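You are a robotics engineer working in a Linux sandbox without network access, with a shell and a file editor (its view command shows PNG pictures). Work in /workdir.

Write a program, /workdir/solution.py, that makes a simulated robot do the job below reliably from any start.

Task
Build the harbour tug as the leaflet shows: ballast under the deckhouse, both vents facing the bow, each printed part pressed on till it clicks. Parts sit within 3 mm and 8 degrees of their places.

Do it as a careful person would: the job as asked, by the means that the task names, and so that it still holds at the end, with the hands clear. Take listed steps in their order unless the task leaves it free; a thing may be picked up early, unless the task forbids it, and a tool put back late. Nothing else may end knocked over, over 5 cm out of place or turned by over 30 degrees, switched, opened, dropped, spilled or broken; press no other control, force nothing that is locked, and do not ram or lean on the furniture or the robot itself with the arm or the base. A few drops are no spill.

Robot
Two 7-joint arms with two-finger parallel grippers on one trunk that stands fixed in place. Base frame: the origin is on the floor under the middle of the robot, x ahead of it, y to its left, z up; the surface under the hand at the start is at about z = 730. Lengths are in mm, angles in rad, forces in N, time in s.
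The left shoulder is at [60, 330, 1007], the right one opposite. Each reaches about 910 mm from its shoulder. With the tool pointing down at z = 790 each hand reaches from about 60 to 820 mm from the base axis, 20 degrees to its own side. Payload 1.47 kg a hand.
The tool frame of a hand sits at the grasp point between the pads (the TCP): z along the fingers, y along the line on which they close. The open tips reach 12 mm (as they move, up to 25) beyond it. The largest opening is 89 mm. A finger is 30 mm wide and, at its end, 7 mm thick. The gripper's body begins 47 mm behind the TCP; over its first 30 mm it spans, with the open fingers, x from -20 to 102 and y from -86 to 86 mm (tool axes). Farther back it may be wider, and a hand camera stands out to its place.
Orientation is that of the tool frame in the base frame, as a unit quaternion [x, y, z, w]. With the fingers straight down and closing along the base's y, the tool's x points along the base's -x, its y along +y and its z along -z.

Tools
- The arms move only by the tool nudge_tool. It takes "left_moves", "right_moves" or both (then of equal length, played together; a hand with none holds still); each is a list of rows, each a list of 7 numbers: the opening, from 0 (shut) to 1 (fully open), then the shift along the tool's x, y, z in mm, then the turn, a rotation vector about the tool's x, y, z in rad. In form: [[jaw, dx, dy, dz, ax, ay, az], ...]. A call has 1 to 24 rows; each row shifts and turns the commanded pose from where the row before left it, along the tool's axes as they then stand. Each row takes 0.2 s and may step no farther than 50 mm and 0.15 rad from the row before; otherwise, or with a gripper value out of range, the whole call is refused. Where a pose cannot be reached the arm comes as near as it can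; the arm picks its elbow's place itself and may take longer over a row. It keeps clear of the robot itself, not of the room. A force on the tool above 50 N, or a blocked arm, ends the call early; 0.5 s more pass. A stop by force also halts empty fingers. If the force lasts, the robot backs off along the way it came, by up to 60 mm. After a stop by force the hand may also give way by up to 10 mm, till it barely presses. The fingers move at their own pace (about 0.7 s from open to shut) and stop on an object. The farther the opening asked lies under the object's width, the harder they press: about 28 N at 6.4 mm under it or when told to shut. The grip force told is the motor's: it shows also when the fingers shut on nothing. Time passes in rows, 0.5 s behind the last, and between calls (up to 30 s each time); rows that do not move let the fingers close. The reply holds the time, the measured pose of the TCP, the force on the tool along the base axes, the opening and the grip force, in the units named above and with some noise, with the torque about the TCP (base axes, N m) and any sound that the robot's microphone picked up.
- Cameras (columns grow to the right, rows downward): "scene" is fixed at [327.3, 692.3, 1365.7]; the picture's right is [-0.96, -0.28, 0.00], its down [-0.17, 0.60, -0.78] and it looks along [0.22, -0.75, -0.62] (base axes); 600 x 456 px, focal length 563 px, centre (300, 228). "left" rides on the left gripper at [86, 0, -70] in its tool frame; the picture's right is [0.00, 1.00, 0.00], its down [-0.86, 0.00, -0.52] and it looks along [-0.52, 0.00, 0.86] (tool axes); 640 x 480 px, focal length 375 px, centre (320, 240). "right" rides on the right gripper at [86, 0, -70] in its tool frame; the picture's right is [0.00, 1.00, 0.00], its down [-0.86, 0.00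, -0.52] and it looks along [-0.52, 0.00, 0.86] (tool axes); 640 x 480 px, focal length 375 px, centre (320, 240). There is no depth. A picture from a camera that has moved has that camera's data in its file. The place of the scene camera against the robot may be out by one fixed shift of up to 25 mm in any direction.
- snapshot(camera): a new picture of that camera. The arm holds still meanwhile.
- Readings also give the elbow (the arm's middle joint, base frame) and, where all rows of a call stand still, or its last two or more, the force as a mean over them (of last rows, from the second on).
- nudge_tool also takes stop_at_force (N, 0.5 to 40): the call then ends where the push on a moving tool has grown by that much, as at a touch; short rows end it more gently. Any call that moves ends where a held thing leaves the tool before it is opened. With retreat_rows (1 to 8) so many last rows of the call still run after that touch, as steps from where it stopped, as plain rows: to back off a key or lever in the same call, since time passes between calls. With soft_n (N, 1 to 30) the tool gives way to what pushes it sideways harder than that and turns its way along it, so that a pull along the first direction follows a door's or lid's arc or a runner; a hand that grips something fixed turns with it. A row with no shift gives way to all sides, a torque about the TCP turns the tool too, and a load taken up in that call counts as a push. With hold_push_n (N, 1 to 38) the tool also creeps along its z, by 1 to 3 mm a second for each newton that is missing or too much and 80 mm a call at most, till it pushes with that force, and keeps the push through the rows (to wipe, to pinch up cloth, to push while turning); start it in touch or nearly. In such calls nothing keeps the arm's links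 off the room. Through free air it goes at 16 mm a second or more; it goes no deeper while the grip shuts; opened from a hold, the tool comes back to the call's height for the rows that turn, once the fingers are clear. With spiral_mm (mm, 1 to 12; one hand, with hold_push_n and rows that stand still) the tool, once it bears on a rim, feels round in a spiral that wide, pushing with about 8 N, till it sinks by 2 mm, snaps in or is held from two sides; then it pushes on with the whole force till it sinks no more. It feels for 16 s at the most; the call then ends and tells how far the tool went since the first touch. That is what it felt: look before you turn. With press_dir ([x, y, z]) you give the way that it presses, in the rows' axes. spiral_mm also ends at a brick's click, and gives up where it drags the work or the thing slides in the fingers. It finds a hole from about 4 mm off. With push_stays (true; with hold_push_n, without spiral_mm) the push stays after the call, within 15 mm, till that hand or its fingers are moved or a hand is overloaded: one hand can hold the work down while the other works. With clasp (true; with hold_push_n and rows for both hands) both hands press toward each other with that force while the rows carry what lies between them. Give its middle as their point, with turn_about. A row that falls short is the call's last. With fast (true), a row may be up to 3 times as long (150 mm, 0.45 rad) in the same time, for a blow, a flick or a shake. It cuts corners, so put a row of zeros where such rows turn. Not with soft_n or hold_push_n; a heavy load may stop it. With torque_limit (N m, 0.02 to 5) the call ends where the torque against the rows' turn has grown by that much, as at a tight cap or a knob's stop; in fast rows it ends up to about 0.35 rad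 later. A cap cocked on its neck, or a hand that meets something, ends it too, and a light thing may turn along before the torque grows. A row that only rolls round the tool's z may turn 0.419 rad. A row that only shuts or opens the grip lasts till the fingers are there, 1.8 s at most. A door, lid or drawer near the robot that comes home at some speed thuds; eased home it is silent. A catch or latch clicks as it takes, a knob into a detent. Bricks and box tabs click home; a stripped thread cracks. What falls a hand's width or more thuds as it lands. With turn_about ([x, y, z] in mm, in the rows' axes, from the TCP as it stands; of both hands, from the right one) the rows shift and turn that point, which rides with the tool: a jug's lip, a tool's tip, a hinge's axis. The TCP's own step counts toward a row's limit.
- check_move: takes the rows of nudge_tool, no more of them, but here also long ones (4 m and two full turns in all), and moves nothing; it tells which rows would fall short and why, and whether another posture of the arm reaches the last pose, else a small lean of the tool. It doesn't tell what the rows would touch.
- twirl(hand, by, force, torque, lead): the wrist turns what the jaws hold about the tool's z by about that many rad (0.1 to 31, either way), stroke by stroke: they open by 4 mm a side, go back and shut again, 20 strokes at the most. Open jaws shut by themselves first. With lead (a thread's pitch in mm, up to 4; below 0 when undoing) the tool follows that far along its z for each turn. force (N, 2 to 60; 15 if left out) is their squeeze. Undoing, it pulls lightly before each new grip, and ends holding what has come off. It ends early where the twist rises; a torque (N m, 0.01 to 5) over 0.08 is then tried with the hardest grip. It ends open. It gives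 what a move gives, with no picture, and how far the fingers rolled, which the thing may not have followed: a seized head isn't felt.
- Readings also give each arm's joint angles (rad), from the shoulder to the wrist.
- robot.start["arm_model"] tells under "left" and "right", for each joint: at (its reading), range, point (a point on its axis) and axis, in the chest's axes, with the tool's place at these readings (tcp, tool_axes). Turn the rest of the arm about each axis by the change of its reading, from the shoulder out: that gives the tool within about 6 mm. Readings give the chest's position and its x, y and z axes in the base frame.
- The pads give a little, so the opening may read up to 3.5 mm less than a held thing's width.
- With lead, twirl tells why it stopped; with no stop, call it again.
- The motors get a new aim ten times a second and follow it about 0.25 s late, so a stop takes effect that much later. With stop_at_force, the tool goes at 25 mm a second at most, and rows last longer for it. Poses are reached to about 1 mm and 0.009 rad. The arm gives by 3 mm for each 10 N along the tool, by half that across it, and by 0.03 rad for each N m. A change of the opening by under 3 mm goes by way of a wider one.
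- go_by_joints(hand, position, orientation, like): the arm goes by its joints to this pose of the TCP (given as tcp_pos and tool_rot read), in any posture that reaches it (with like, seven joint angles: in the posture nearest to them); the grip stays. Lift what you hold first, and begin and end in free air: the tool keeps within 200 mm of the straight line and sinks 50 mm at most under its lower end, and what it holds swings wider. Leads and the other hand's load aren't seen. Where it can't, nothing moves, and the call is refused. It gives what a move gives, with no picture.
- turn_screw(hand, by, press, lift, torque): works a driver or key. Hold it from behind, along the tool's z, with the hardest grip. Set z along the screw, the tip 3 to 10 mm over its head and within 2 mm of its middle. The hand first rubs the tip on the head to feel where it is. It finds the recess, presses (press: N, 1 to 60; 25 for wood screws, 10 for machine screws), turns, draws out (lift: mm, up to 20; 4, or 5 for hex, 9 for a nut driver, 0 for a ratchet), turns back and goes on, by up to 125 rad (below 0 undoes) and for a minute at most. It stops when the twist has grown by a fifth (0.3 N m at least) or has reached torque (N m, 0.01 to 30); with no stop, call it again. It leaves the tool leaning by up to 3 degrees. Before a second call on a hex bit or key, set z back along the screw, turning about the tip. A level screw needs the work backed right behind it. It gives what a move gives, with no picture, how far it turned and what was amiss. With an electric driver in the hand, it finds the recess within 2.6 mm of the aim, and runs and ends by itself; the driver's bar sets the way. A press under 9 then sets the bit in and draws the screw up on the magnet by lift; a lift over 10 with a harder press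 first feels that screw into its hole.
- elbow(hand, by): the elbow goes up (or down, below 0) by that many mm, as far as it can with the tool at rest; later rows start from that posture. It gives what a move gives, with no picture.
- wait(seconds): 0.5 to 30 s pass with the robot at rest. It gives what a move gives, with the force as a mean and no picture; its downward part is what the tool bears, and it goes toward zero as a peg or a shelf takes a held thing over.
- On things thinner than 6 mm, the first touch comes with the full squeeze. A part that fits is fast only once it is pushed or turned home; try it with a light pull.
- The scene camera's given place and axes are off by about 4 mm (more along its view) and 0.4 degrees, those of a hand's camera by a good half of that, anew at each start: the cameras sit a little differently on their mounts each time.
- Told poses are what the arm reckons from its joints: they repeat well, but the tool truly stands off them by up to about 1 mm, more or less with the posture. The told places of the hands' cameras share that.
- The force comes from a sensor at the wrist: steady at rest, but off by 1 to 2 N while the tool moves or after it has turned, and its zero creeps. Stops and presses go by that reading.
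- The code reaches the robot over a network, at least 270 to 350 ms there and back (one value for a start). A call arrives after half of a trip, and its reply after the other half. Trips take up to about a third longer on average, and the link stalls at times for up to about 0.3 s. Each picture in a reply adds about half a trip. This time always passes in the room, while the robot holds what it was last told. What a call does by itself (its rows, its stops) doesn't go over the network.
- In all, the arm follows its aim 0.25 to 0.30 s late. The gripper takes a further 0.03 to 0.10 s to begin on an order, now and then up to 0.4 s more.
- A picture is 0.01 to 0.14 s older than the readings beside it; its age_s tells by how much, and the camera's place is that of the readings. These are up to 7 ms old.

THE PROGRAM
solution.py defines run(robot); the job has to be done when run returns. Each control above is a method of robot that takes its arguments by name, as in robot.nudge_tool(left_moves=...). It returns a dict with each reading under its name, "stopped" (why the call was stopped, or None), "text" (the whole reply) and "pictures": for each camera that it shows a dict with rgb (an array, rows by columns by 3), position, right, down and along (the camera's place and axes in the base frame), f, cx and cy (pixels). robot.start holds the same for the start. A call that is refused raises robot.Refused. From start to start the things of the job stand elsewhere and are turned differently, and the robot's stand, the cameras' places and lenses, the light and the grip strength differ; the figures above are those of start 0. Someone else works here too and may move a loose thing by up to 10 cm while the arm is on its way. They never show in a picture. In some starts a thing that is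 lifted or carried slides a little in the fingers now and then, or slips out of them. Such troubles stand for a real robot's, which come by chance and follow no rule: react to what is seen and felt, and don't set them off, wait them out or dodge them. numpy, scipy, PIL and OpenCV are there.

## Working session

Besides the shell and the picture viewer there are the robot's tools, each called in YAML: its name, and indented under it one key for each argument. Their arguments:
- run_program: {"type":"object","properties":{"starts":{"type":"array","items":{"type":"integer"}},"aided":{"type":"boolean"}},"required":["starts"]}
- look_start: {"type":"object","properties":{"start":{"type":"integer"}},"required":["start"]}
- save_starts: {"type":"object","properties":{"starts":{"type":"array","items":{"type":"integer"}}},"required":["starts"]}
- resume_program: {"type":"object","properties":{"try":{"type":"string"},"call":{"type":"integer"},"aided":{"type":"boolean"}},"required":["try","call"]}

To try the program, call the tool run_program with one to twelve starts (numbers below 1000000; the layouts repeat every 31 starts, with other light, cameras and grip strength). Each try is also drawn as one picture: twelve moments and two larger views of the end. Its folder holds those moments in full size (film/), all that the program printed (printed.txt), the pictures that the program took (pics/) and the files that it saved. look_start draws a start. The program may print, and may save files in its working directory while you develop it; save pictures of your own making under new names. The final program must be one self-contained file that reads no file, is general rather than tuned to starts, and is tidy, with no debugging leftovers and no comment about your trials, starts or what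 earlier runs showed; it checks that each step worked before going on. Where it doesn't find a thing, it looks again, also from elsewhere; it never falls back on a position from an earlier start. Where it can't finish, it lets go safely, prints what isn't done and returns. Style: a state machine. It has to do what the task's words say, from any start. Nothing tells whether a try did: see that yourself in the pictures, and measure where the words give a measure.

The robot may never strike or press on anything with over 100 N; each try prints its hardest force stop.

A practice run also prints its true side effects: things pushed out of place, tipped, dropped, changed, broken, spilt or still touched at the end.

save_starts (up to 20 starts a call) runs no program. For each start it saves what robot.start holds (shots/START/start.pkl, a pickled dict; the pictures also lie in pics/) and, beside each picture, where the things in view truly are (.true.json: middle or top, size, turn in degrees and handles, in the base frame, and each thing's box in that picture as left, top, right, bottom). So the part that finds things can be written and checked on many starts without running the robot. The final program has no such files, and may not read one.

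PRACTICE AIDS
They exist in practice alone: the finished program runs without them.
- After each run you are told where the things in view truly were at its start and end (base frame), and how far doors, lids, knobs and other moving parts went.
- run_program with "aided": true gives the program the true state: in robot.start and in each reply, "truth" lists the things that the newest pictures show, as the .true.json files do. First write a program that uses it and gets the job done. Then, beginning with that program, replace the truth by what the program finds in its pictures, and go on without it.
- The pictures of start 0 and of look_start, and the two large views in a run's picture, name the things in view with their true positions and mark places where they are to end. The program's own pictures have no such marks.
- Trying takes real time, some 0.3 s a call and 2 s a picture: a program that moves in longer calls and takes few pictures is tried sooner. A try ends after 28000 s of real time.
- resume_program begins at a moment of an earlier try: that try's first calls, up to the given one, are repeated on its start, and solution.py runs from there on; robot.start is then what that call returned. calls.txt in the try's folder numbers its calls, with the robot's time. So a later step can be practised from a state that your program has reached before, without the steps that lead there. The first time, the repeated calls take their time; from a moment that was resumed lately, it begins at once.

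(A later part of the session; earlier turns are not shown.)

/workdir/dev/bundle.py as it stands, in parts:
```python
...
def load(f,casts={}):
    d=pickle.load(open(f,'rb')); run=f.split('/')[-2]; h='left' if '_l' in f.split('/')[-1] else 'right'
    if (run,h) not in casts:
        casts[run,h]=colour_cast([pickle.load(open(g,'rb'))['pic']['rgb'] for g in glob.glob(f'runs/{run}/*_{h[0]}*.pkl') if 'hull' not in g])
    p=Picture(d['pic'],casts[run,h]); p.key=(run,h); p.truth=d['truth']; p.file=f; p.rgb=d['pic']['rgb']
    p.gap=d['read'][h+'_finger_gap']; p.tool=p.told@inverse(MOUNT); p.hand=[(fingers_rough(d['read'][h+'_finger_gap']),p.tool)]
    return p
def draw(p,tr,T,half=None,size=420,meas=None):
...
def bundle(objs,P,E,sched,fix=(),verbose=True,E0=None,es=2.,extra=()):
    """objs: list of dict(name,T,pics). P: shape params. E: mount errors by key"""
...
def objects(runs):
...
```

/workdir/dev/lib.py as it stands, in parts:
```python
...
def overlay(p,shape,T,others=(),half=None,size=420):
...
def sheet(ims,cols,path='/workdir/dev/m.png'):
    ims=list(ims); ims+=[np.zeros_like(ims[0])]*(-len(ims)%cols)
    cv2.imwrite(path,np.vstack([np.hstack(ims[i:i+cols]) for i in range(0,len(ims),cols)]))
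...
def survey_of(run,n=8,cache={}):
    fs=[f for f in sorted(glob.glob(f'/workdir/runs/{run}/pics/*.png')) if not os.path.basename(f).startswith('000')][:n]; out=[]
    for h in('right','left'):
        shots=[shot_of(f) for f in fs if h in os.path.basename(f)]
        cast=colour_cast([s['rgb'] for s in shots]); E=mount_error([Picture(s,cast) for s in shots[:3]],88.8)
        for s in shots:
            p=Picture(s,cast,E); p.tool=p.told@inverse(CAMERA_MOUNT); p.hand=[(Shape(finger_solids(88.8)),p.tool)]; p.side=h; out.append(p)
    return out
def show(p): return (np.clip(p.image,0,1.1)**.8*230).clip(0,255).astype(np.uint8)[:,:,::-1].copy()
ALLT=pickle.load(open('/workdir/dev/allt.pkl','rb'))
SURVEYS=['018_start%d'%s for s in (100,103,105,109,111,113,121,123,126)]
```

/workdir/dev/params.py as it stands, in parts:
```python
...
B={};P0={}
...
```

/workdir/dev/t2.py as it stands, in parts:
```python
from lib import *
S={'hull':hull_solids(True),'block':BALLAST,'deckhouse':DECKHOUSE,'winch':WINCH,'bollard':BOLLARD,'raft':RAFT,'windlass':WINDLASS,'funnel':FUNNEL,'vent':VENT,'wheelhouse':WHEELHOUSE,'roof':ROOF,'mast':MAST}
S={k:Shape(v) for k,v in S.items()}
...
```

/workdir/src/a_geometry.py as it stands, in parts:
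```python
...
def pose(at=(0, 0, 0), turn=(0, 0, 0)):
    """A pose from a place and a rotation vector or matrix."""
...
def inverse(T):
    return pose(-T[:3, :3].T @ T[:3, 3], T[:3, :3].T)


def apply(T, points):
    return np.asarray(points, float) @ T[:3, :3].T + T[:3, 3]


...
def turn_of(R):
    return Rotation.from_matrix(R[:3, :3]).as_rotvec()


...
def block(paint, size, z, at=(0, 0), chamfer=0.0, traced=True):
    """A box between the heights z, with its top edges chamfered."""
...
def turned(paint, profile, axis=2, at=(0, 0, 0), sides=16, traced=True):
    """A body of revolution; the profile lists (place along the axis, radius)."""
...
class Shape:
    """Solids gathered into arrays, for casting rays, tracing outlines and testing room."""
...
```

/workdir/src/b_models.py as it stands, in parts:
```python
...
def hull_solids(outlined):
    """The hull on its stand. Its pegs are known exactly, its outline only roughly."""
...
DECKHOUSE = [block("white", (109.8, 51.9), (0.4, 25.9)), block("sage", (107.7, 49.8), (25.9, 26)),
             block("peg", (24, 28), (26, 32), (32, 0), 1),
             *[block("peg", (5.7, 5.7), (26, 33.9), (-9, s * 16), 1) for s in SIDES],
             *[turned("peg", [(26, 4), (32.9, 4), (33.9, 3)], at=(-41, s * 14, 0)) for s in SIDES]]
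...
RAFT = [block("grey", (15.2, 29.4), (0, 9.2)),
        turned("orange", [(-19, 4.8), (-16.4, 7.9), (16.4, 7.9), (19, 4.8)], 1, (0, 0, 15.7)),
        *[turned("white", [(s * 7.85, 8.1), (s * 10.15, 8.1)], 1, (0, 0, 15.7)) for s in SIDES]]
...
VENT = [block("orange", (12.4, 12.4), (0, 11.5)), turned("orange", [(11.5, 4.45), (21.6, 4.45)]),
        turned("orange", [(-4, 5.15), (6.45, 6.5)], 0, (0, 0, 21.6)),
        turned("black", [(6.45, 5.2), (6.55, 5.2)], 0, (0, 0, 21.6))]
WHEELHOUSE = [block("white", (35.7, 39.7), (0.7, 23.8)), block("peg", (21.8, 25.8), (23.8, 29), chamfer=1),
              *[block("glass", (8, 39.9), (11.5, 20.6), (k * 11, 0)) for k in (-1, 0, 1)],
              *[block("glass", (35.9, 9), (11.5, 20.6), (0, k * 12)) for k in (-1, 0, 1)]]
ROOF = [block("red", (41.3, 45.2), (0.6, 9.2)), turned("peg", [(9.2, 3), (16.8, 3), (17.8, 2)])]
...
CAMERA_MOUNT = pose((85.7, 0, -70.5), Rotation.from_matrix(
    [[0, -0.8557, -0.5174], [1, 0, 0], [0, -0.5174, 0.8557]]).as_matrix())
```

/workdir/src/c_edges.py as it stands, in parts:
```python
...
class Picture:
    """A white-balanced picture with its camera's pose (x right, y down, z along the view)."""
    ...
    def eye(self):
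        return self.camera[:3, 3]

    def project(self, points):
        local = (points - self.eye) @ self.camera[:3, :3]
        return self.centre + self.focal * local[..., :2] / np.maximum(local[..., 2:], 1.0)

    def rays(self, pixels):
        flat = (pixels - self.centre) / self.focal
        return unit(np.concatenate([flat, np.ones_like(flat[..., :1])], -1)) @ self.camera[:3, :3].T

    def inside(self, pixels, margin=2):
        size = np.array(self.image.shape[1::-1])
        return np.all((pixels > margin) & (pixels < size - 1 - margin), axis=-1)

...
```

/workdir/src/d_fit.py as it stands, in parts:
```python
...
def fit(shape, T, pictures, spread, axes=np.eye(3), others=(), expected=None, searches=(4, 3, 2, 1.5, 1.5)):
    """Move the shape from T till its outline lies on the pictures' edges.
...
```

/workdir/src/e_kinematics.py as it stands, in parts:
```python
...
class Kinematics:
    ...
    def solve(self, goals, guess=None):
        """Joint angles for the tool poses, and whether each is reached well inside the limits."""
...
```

View /workdir/dev/m.png

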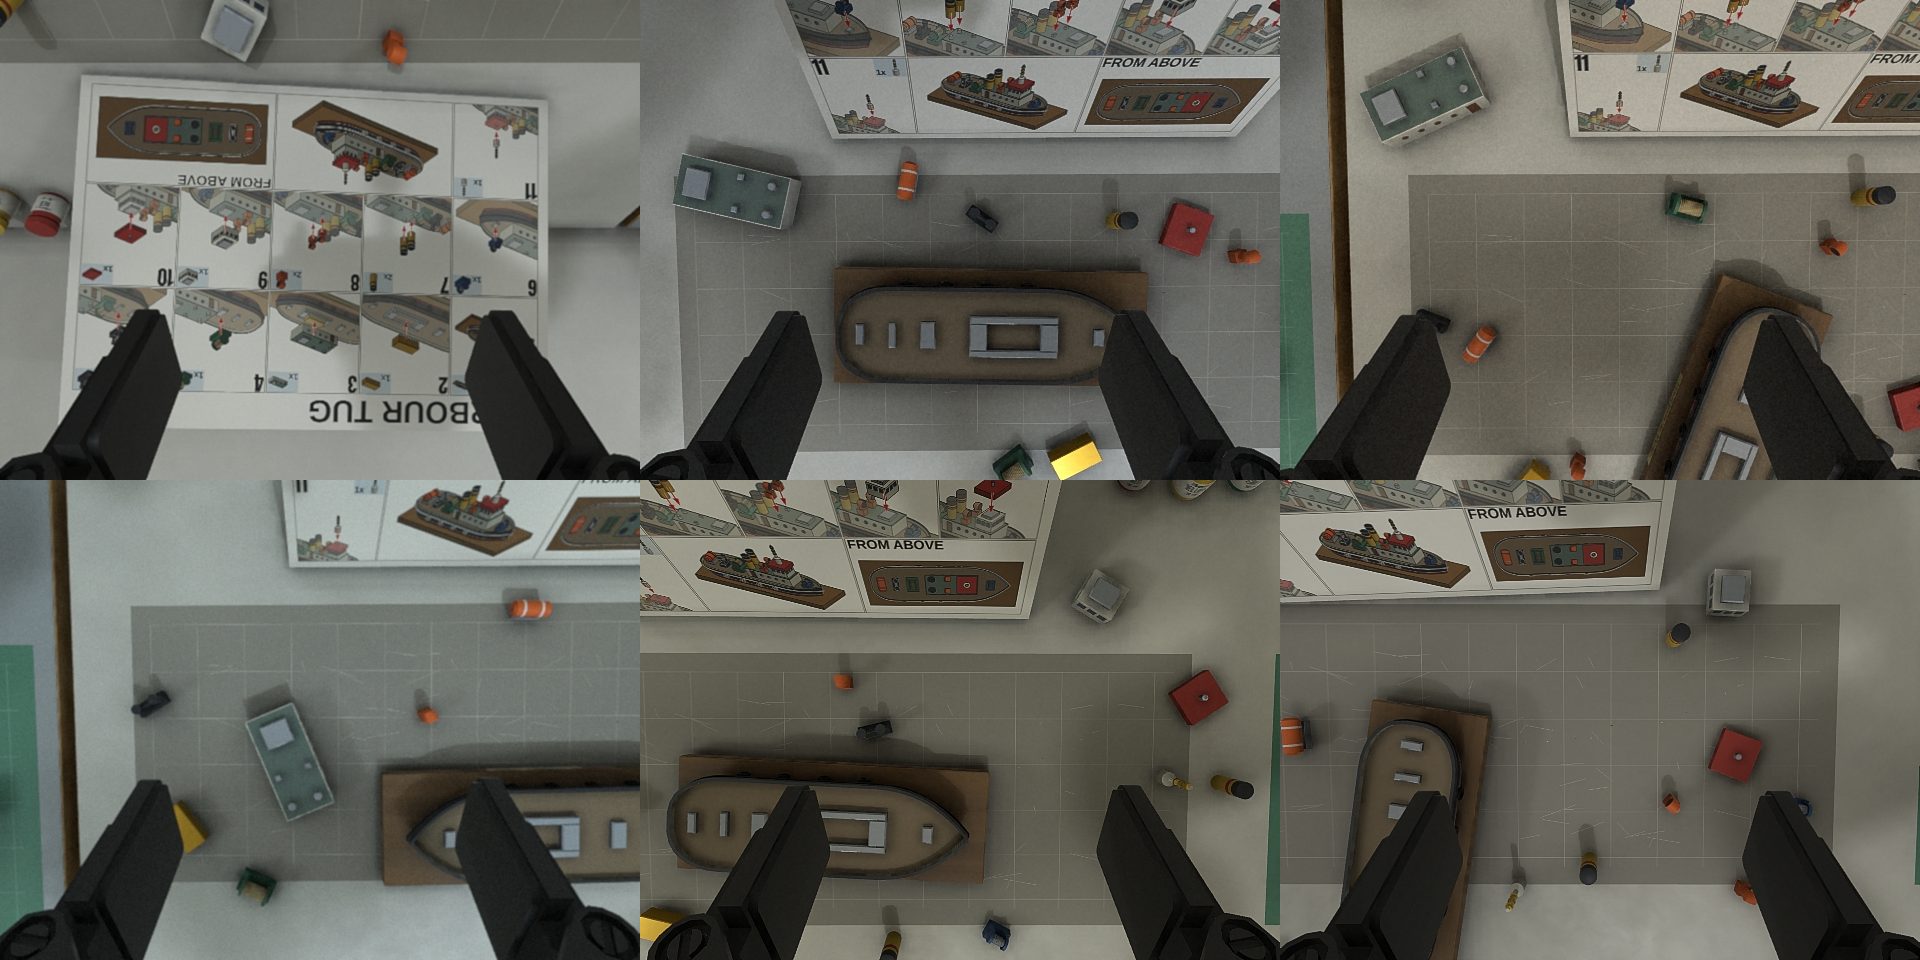

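```bash
cd /workdir/dev; cat > t3.py <<'E'
from lib import *
np.set_printoptions(suppress=True,linewidth=200,precision=2)
S={'hull':hull_solids(True),'deckhouse':DECKHOUSE,'vent':VENT,'raft':RAFT,'wheelhouse':WHEELHOUSE,'roof':ROOF}
S={k:Shape(v) for k,v in S.items()}
run='018_start123'
ps=survey_of(run); L=int(run[9:])%31
for p in ps[::4]: E=inverse(p.told)@p.camera; print(p.side,E[:3,3],turn_of(E)*1000,p.focal)
things=[(t['name'].split()[-1],pose((*t['centre'][:2],730),(0,0,np.radians(t['yaw'])))) for t in ALLT[L] if t['name'].split()[-1] in S]
for k,T in things:
    sh=S[k]; vis=[p for p in ps if p.inside(p.project(apply(T,sh.middle)),15)]
    for p in vis:
        f=fit(sh,T,[p],(3,3,.1,.002,.002,.05)); print(k,ps.index(p),round(f.score,2),round(f.seen),f.pose[:2,3]-T[:2,3],end=' | ')
    print()
ims=[]
for run in SURVEYS:
    ps=survey_of(run)
    for h in (0,4):
        p=ps[h]; sh,T=p.hand[0]; p.hand=[]; f=fit(sh,T,[p],(.01,)*3+(1e-5,)*3); E=inverse(p.told)@p.camera; print(run,p.side,E[:3,3],round(f.score,2))
        if '123' in run: ims.append(overlay(p,sh,T,size=900)[350:800])
sheet(ims,2)
E
time python t3.py
```

```text
right [-1.51  0.86  2.87] [ 0.35 -0.82 -2.73] 374.8
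left [ 0.13  1.52 -2.35] [0.36 1.66 4.57] 374.8
hull 0 0.22 966 [ 0.76 -0.57] | hull 1 0.44 847 [0.2  0.18] | hull 2 0.34 284 [-0.28  1.98] | hull 3 0.17 429 [-0.52  0.85] | hull 6 0.55 434 [ 0.44 -0.74] | hull 7 0.56 600 [ 0.35 -0.22] | 
deckhouse 1 0.25 181 [1.16 1.97] | deckhouse 5 0.7 252 [-0.2  -1.34] | deckhouse 6 0.66 260 [-0.4  0.1] | 
raft 1 0.42 107 [0.4  0.34] | raft 2 0.31 94 [1.63 2.85] | raft 6 0.69 102 [-0.17 -0.47] | 
vent 1 0.68 78 [ 0.3  -0.27] | vent 2 0.49 42 [-0.03  1.06] | 
vent 1 0.27 67 [1.12 2.25] | vent 6 0.59 39 [-0.05 -0.49] | 
wheelhouse 1 0.41 75 [ 0.4  -1.42] | wheelhouse 2 0.71 114 [1.19 0.95] | 
roof 0 0.85 111 [0.07 0.29] | roof 3 0.81 98 [0.51 2.56] | 
018_start100 right [-1.5   1.15 -0.32] 0.83
018_start100 left [-0.11 -1.26 -0.2 ] 0.84
018_start103 right [-1.27  0.21  3.74] 0.85
018_start103 left [-1.18  0.35 -3.54] 0.81
018_start105 right [ 0.39 -0.08 -0.61] 0.82
018_start105 left [ 3.85 -1.39  0.68] 0.84
018_start109 right [ 1.85 -0.49 -1.55] 0.83
018_start109 left [-0.6   0.65 -0.44] 0.75
018_start111 right [ 1.37  0.68 -6.1 ] 0.77
018_start111 left [ 0.94 -1.06  6.61] 0.84
018_start113 right [ 0.53  0.49 -2.17] 0.82
018_start113 left [ 0.72  2.68 -0.69] 0.76
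018_start121 right [-1.13 -0.67 -4.59] 0.83
018_start121 left [-1.97 -1.65  0.25] 0.81
018_start123 right [-1.51  0.86  2.87] 0.78
018_start123 left [ 0.13  1.52 -2.35] 0.74
018_start126 right [-0.77 -1.12  1.33] 0.84
018_start126 left [ 0.5   0.88 -3.26] 0.79
real	0m20.498s
user	0m25.350s
sys	0m3.142s
```

```bash
cd /workdir; ls runs/005*/vent* runs/006*/vent* runs/009*/*vent* runs/015*/*vent* 2>/dev/null | grep pkl | tr '\n' ' '; cd dev; cat > t4.py <<'E'
from lib import *
sh=Shape(VENT); ims=[]
for f in sorted(glob.glob('/workdir/runs/00[56]*/vent_*.pkl')):
    d=pickle.load(open(f,'rb')); p=Picture(d['pic'],np.ones(3))
    tool=p.told@inverse(CAMERA_MOUNT)
    t=min([t for t in d['truth'] if 'vent' in t['name']],key=lambda t:np.linalg.norm(np.array(t['centre'])-tool[:3,3]))
    c=p.project(np.array(t['centre'])); s=np.linalg.norm(p.eye-t['centre'])/375*320/40
    M=np.array([[-s,0,160+s*c[0]],[0,-s,160+s*c[1]]]) 
    ims.append(cv2.warpAffine(show(p),M,(320,320),flags=cv2.INTER_CUBIC))
sheet(ims[:18],6)
E
python t4.py
```

```text
runs/005_start22/vent_l0.pkl runs/005_start22/vent_l1.pkl runs/005_start22/vent_l2.pkl runs/005_start22/vent_l3.pkl runs/005_start22/vent_l4.pkl runs/005_start22/vent_l5.pkl runs/005_start22/vent_l6.pkl runs/009_start8/041_vent_hover.pkl runs/009_start8/042_vent_open.pkl runs/009_start8/043_vent_over.pkl runs/009_start8/044_vent_in.pkl runs/009_start8/045_vent_done.pkl runs/009_start8/046_vent_hover.pkl runs/009_start8/047_vent_open.pkl runs/009_start8/048_vent_over.pkl runs/009_start8/049_vent_in.pkl runs/009_start8/050_vent_done.pkl runs/015_start8/049_vent_hover.pkl runs/015_start8/050_vent_near.pkl runs/015_start8/051_vent_open.pkl runs/015_start8/052_vent_over.pkl runs/015_start8/053_vent_in.pkl runs/015_start8/054_vent_done.pkl runs/015_start8/055_vent_hover.pkl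 runs/015_start8/056_vent_near.pkl runs/015_start8/057_vent_open.pkl 
```

View /workdir/dev/m.png

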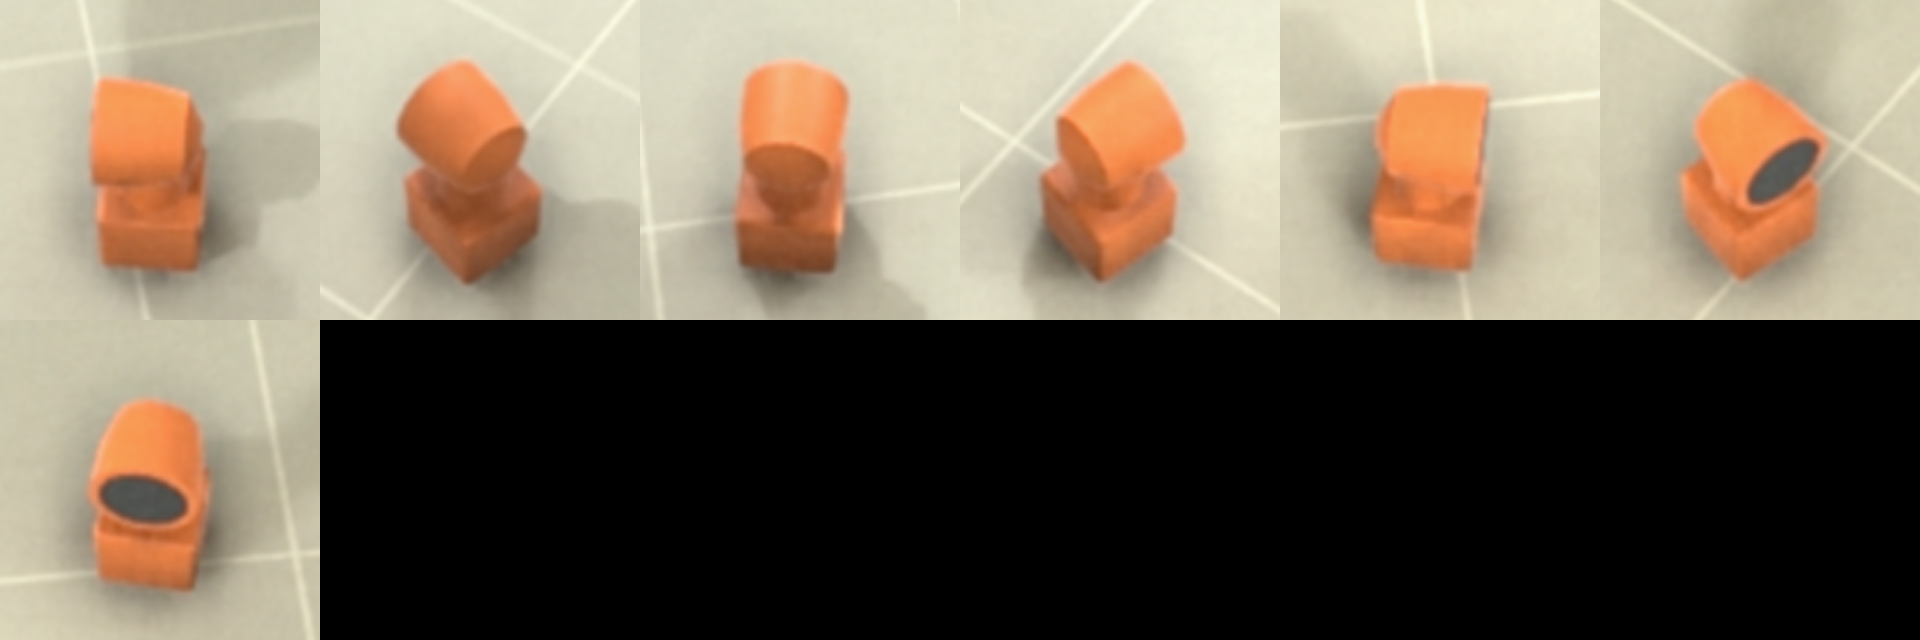

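```bash
cd /workdir; cat > dev/b3.py <<'E'
from bundle import *
import params
def vent(p):
    return [block('orange',(p['w'],p['w']),(p['z0'],p['h'])),turned('orange',[(p['h'],p['r']),(p['z'],p['r'])]),turned('orange',[(p['x0'],p['r0']),(0.5,p['r2']),(p['x1'],p['r1'])],0,(0,0,p['z'])),turned('black',[(p['x1'],p['rm']),(p['x1']+.1,p['rm'])],0,(0,0,p['z']))]
def blk(p): return [block('yellow',(p['l'],p['w']),(p['z0'],p['h']))]
B['vent']=vent; B['block']=blk
Pf,E=pickle.load(open('dev/fit.pkl','rb'))
objs=objects(['005']); P={k:dict(v) for k,v in Pf.items()}
P['vent']=dict(w=12.6,z0=0.3,h=11.5,r=3.8,z=21.8,x0=-4.5,r0=4.7,r2=5.9,x1=6.3,r1=6.3,rm=5.1); P['block']=dict(l=50,w=24,z0=.3,h=18)
E={k:v for k,v in E.items() if k[0].startswith('005')}
bundle(objs,P,E,[(4,0),(3,0),(3,1),(2,1),(2,1),(2,1),(1.5,1),(1.5,1),(1.5,1),(1.5,1)],{(n,'c') for n in P})
o=[o for o in objs if o['name']=='vent'][0]; print(o['T'][:3,3],o['true'])
ims=[draw(p,t,o['T'],size=470) for p,t in zip(o['pics'],o['tr'])]; ims+=[ims[0]*0]*(8-len(ims))
cv2.imwrite('dev/m.png',np.vstack([np.hstack(ims[:4]),np.hstack(ims[4:8])]))
E
PYTHONPATH=dev python dev/b3.py
cat > dev/t5.py <<'E'
from lib import *
np.set_printoptions(suppress=True,linewidth=200,precision=1)
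from scipy.optimize import least_squares
def tri(obs):
    A=0;b=0
    for p,px in obs:
        r=p.rays(np.array([px],float))[0]; M=np.eye(3)-np.outer(r,r); A=A+M; b=b+M@p.eye
    return np.linalg.solve(A,b)
for run in SURVEYS:
    ps=survey_of(run); obs=[]
    for p in ps:
        l=p.image.mean(2,keepdims=True); c=p.image/l
        m=((c[...,0]-c[...,2]>.3)&(l[...,0]<.75)).astype(np.uint8); m=cv2.morphologyEx(m,cv2.MORPH_OPEN,np.ones((2,2)))
        for k in cv2.findContours(m,cv2.RETR_EXTERNAL,cv2.CHAIN_APPROX_NONE)[0]:
            h=cv2.convexHull(k); a=cv2.contourArea(h)
            if 4000<a<12000:
                q=cv2.approxPolyDP(h,4,True)[:,0]
                if len(q)==4 and p.inside(q,3).all() and q[:,1].max()<160:
                    q=q[np.argsort(q[:,1])]; q=np.vstack([q[:2][np.argsort(q[:2,0])],q[2:][np.argsort(q[2:,0])]]); 
                    if abs(q[2,1]-q[3,1])<12: obs.append((p,q))
    if len(obs)>1: print(run,len(obs),[tri([(p,q[i]) for p,q in obs]) for i in range(4)])
E
cd dev; python t5.py; grep -l -i leaflet ../shots/*/pics/*.true.json | head -3; grep -h -i -o "leaflet[^;]*" ../runs/*/printed.txt | head -5
```

```text
018_start100 2 [array([857.6,  41.7, 796.3]), array([ 858.6, -102.7,  794.8]), array([831.9,  41.4, 752.9]), array([ 832.1, -102.7,  752.1])]
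018_start105 2 [array([844.8,  74.7, 793.6]), array([845.5, -68.3, 795. ]), array([819.1,  74.2, 749.3]), array([819.7, -68.5, 752.5])]
018_start109 2 [array([851.9,  77.1, 800.2]), array([850.8, -63.5, 798.1]), array([826.7,  77.9, 756.1]), array([825.4, -64.6, 754.4])]
018_start111 2 [array([857.4, -58.6, 793. ]), array([ 856.6, -201.4,  796.2]), array([832.9, -58.5, 751.5]), array([ 831.2, -201.7,  753.8])]
018_start113 2 [array([875.8, -84.2, 793.2]), array([ 868.6, -227.2,  795.4]), array([849.9, -83.6, 750. ]), array([ 842.2, -226.6,  752.9])]Traceback (most recent call last):
  File "/workdir/dev/b3.py", line 1, in <module>
    from bundle import *
  File "/workdir/dev/bundle.py", line 1, in <module>
    from params import *
  File "/workdir/dev/params.py", line 5, in <module>
    exec(open('/workdir/src/a_geometry.py').read())
    ~~~~^^^^^^^^^^^^^^^^^^^^^^^^^^^^^^^^^^^^^^^^^^^
  File "<string>", line 4, in <module>
ModuleNotFoundError: No module named 'cv2'
```

View /workdir/dev/m.png

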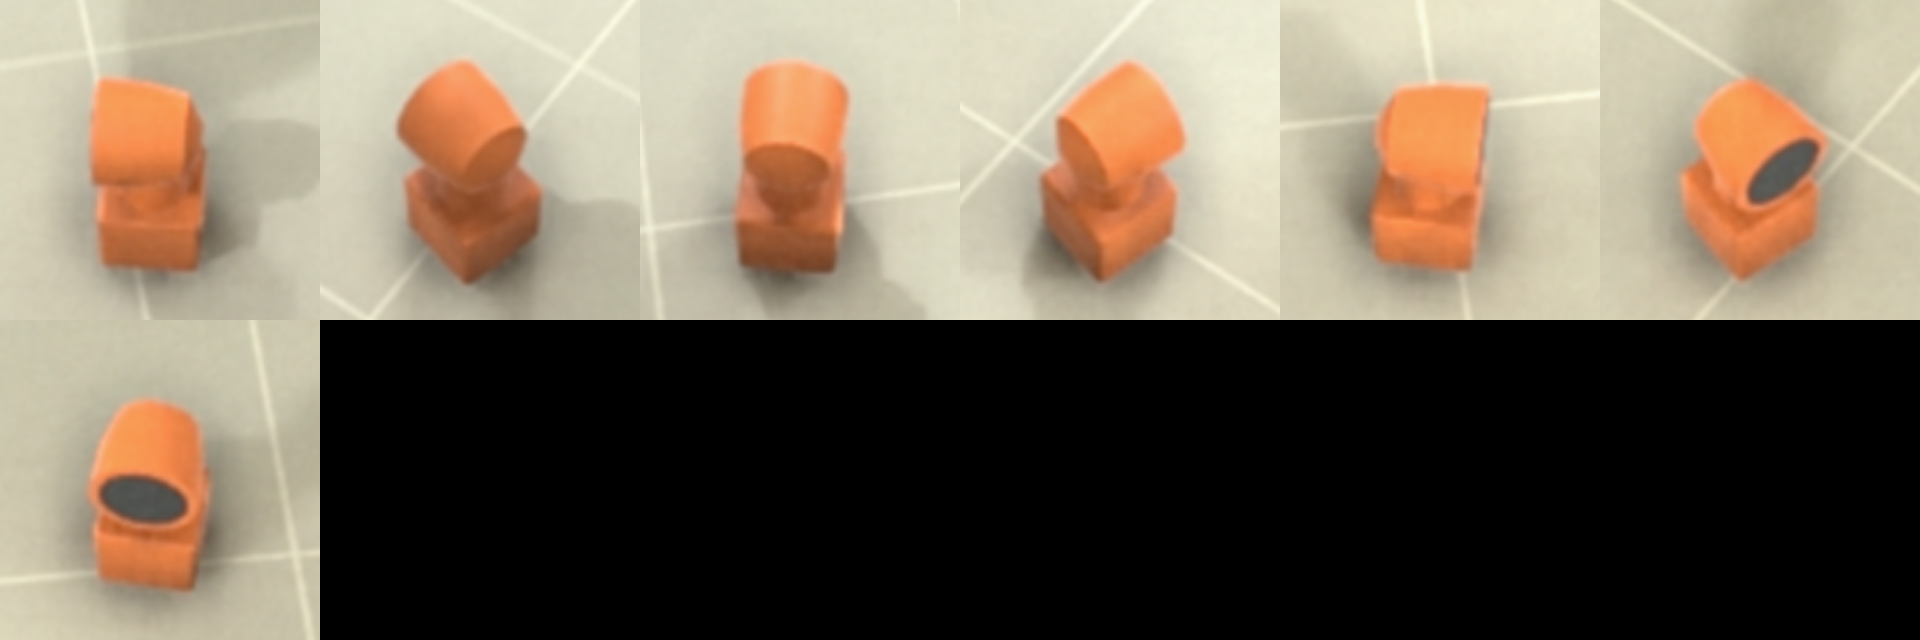

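```bash
cd /workdir; python dev/b3.py
```

```text
hull rms 0.24 fit 0.32 deck=41.4 pt=46.3 ft=48.0 c=1.0 rx=-124.4 rw=9.2 rl=19.7 bx=-93.9 bw=8.1 bl=23.8 wx=-60.3 ww=14.7 wl=25.8 ax=102.3 aw=9.9 al=15.8 fx=20.9 fl=83.7 fw=39.0 il=50.4 iw=24.8 sl=320.5 sw=117.5 sh=16.9 sx=0.8 x0=-148.5 x1=151.3 th=3.5 h0=46.7 h1=46.6 h2=47.0 h3=48.9 h4=50.0 h5=51.9 b0=19.3 b1=29.6 b2=37.9 b3=43.4 b4=45.9 b5=45.9 b6=43.4 b7=35.9 b8=24.5 b9=15.2
deckhouse rms 0.14 fit 0.73 l=109.2 w=51.6 h=25.4 pt=33.2 c=1.0 fx=-40.7 fy=13.9 fr=3.9 vx=-9.0 vy=15.9 vw=5.7 wx=31.8 ww=23.8 wl=27.8 ins=1.1 wt=31.4
winch rms 0.19 fit 0.60 w=23.4 l=37.2 h=9.1 z=18.5 R=9.8 yo=14.9 yi=11.9 r=6.8
windlass rms 0.18 fit 0.64 w=17.6 l=25.5 h=8.9 z=15.3 R=6.9 yo=10.0 yi=6.9 r=4.3
raft rms 0.16 fit 0.63 w=15.2 l=29.2 h=8.9 z=15.6 R=7.8 y0=16.3 y1=18.9 r1=4.8 by=8.9 bw=2.3
funnel rms 0.18 fit 0.66 r=8.3 R=8.6 z0=22.5 z1=26.5 z2=30.6 h=38.6
vent rms 0.19 fit 0.61 w=12.4 z0=0.6 h=12.0 r=4.4 z=22.1 x0=-4.0 r0=5.0 r2=6.1 x1=6.4 r1=6.3 rm=5.2
wheelhouse rms 0.19 fit 0.61 w=35.5 l=39.5 h=22.9 pw=21.6 pl=25.7 pt=28.2 c=1.0 z0=10.7 z1=19.7 ww=7.9 wx=10.9 wl=8.9 wy=11.9
mast rms 0.18 fit 0.65 R=7.4 h=15.6 h2=17.2 r=1.8 t=53.3 z=28.7 dz=8.9 lr=3.9 lh=5.3 lt=2.6
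block rms 0.15 fit 0.71 l=49.5 w=23.7 z0=1.3 h=17.0
F rms 0.13 fit 0.81 p0=-0.3 p1=1.1 p2=6.5 p3=13.6 pw=14.4 qw=16.0 bw=7.7 pz=0.3 qz=0.1 bz=9.2 r=2.3 br=2.2
('005_start22', 'left') [-1.02  1.28  1.43] [-0.0017 -0.0004  0.0016]
('005_start22', 'right') [-1.01  1.47  3.46] [-0.001  -0.0007 -0.0012]
[618.280729   367.84416622 729.97388385] {'name': 'cowl vent', 'centre': [618.0, 368.0, 744.0], 'size': [13.0, 13.0, 28.0], 'yaw': 164.0, 'tilt': 0, 'foot_top_z': [730.0, 758.0]}
```

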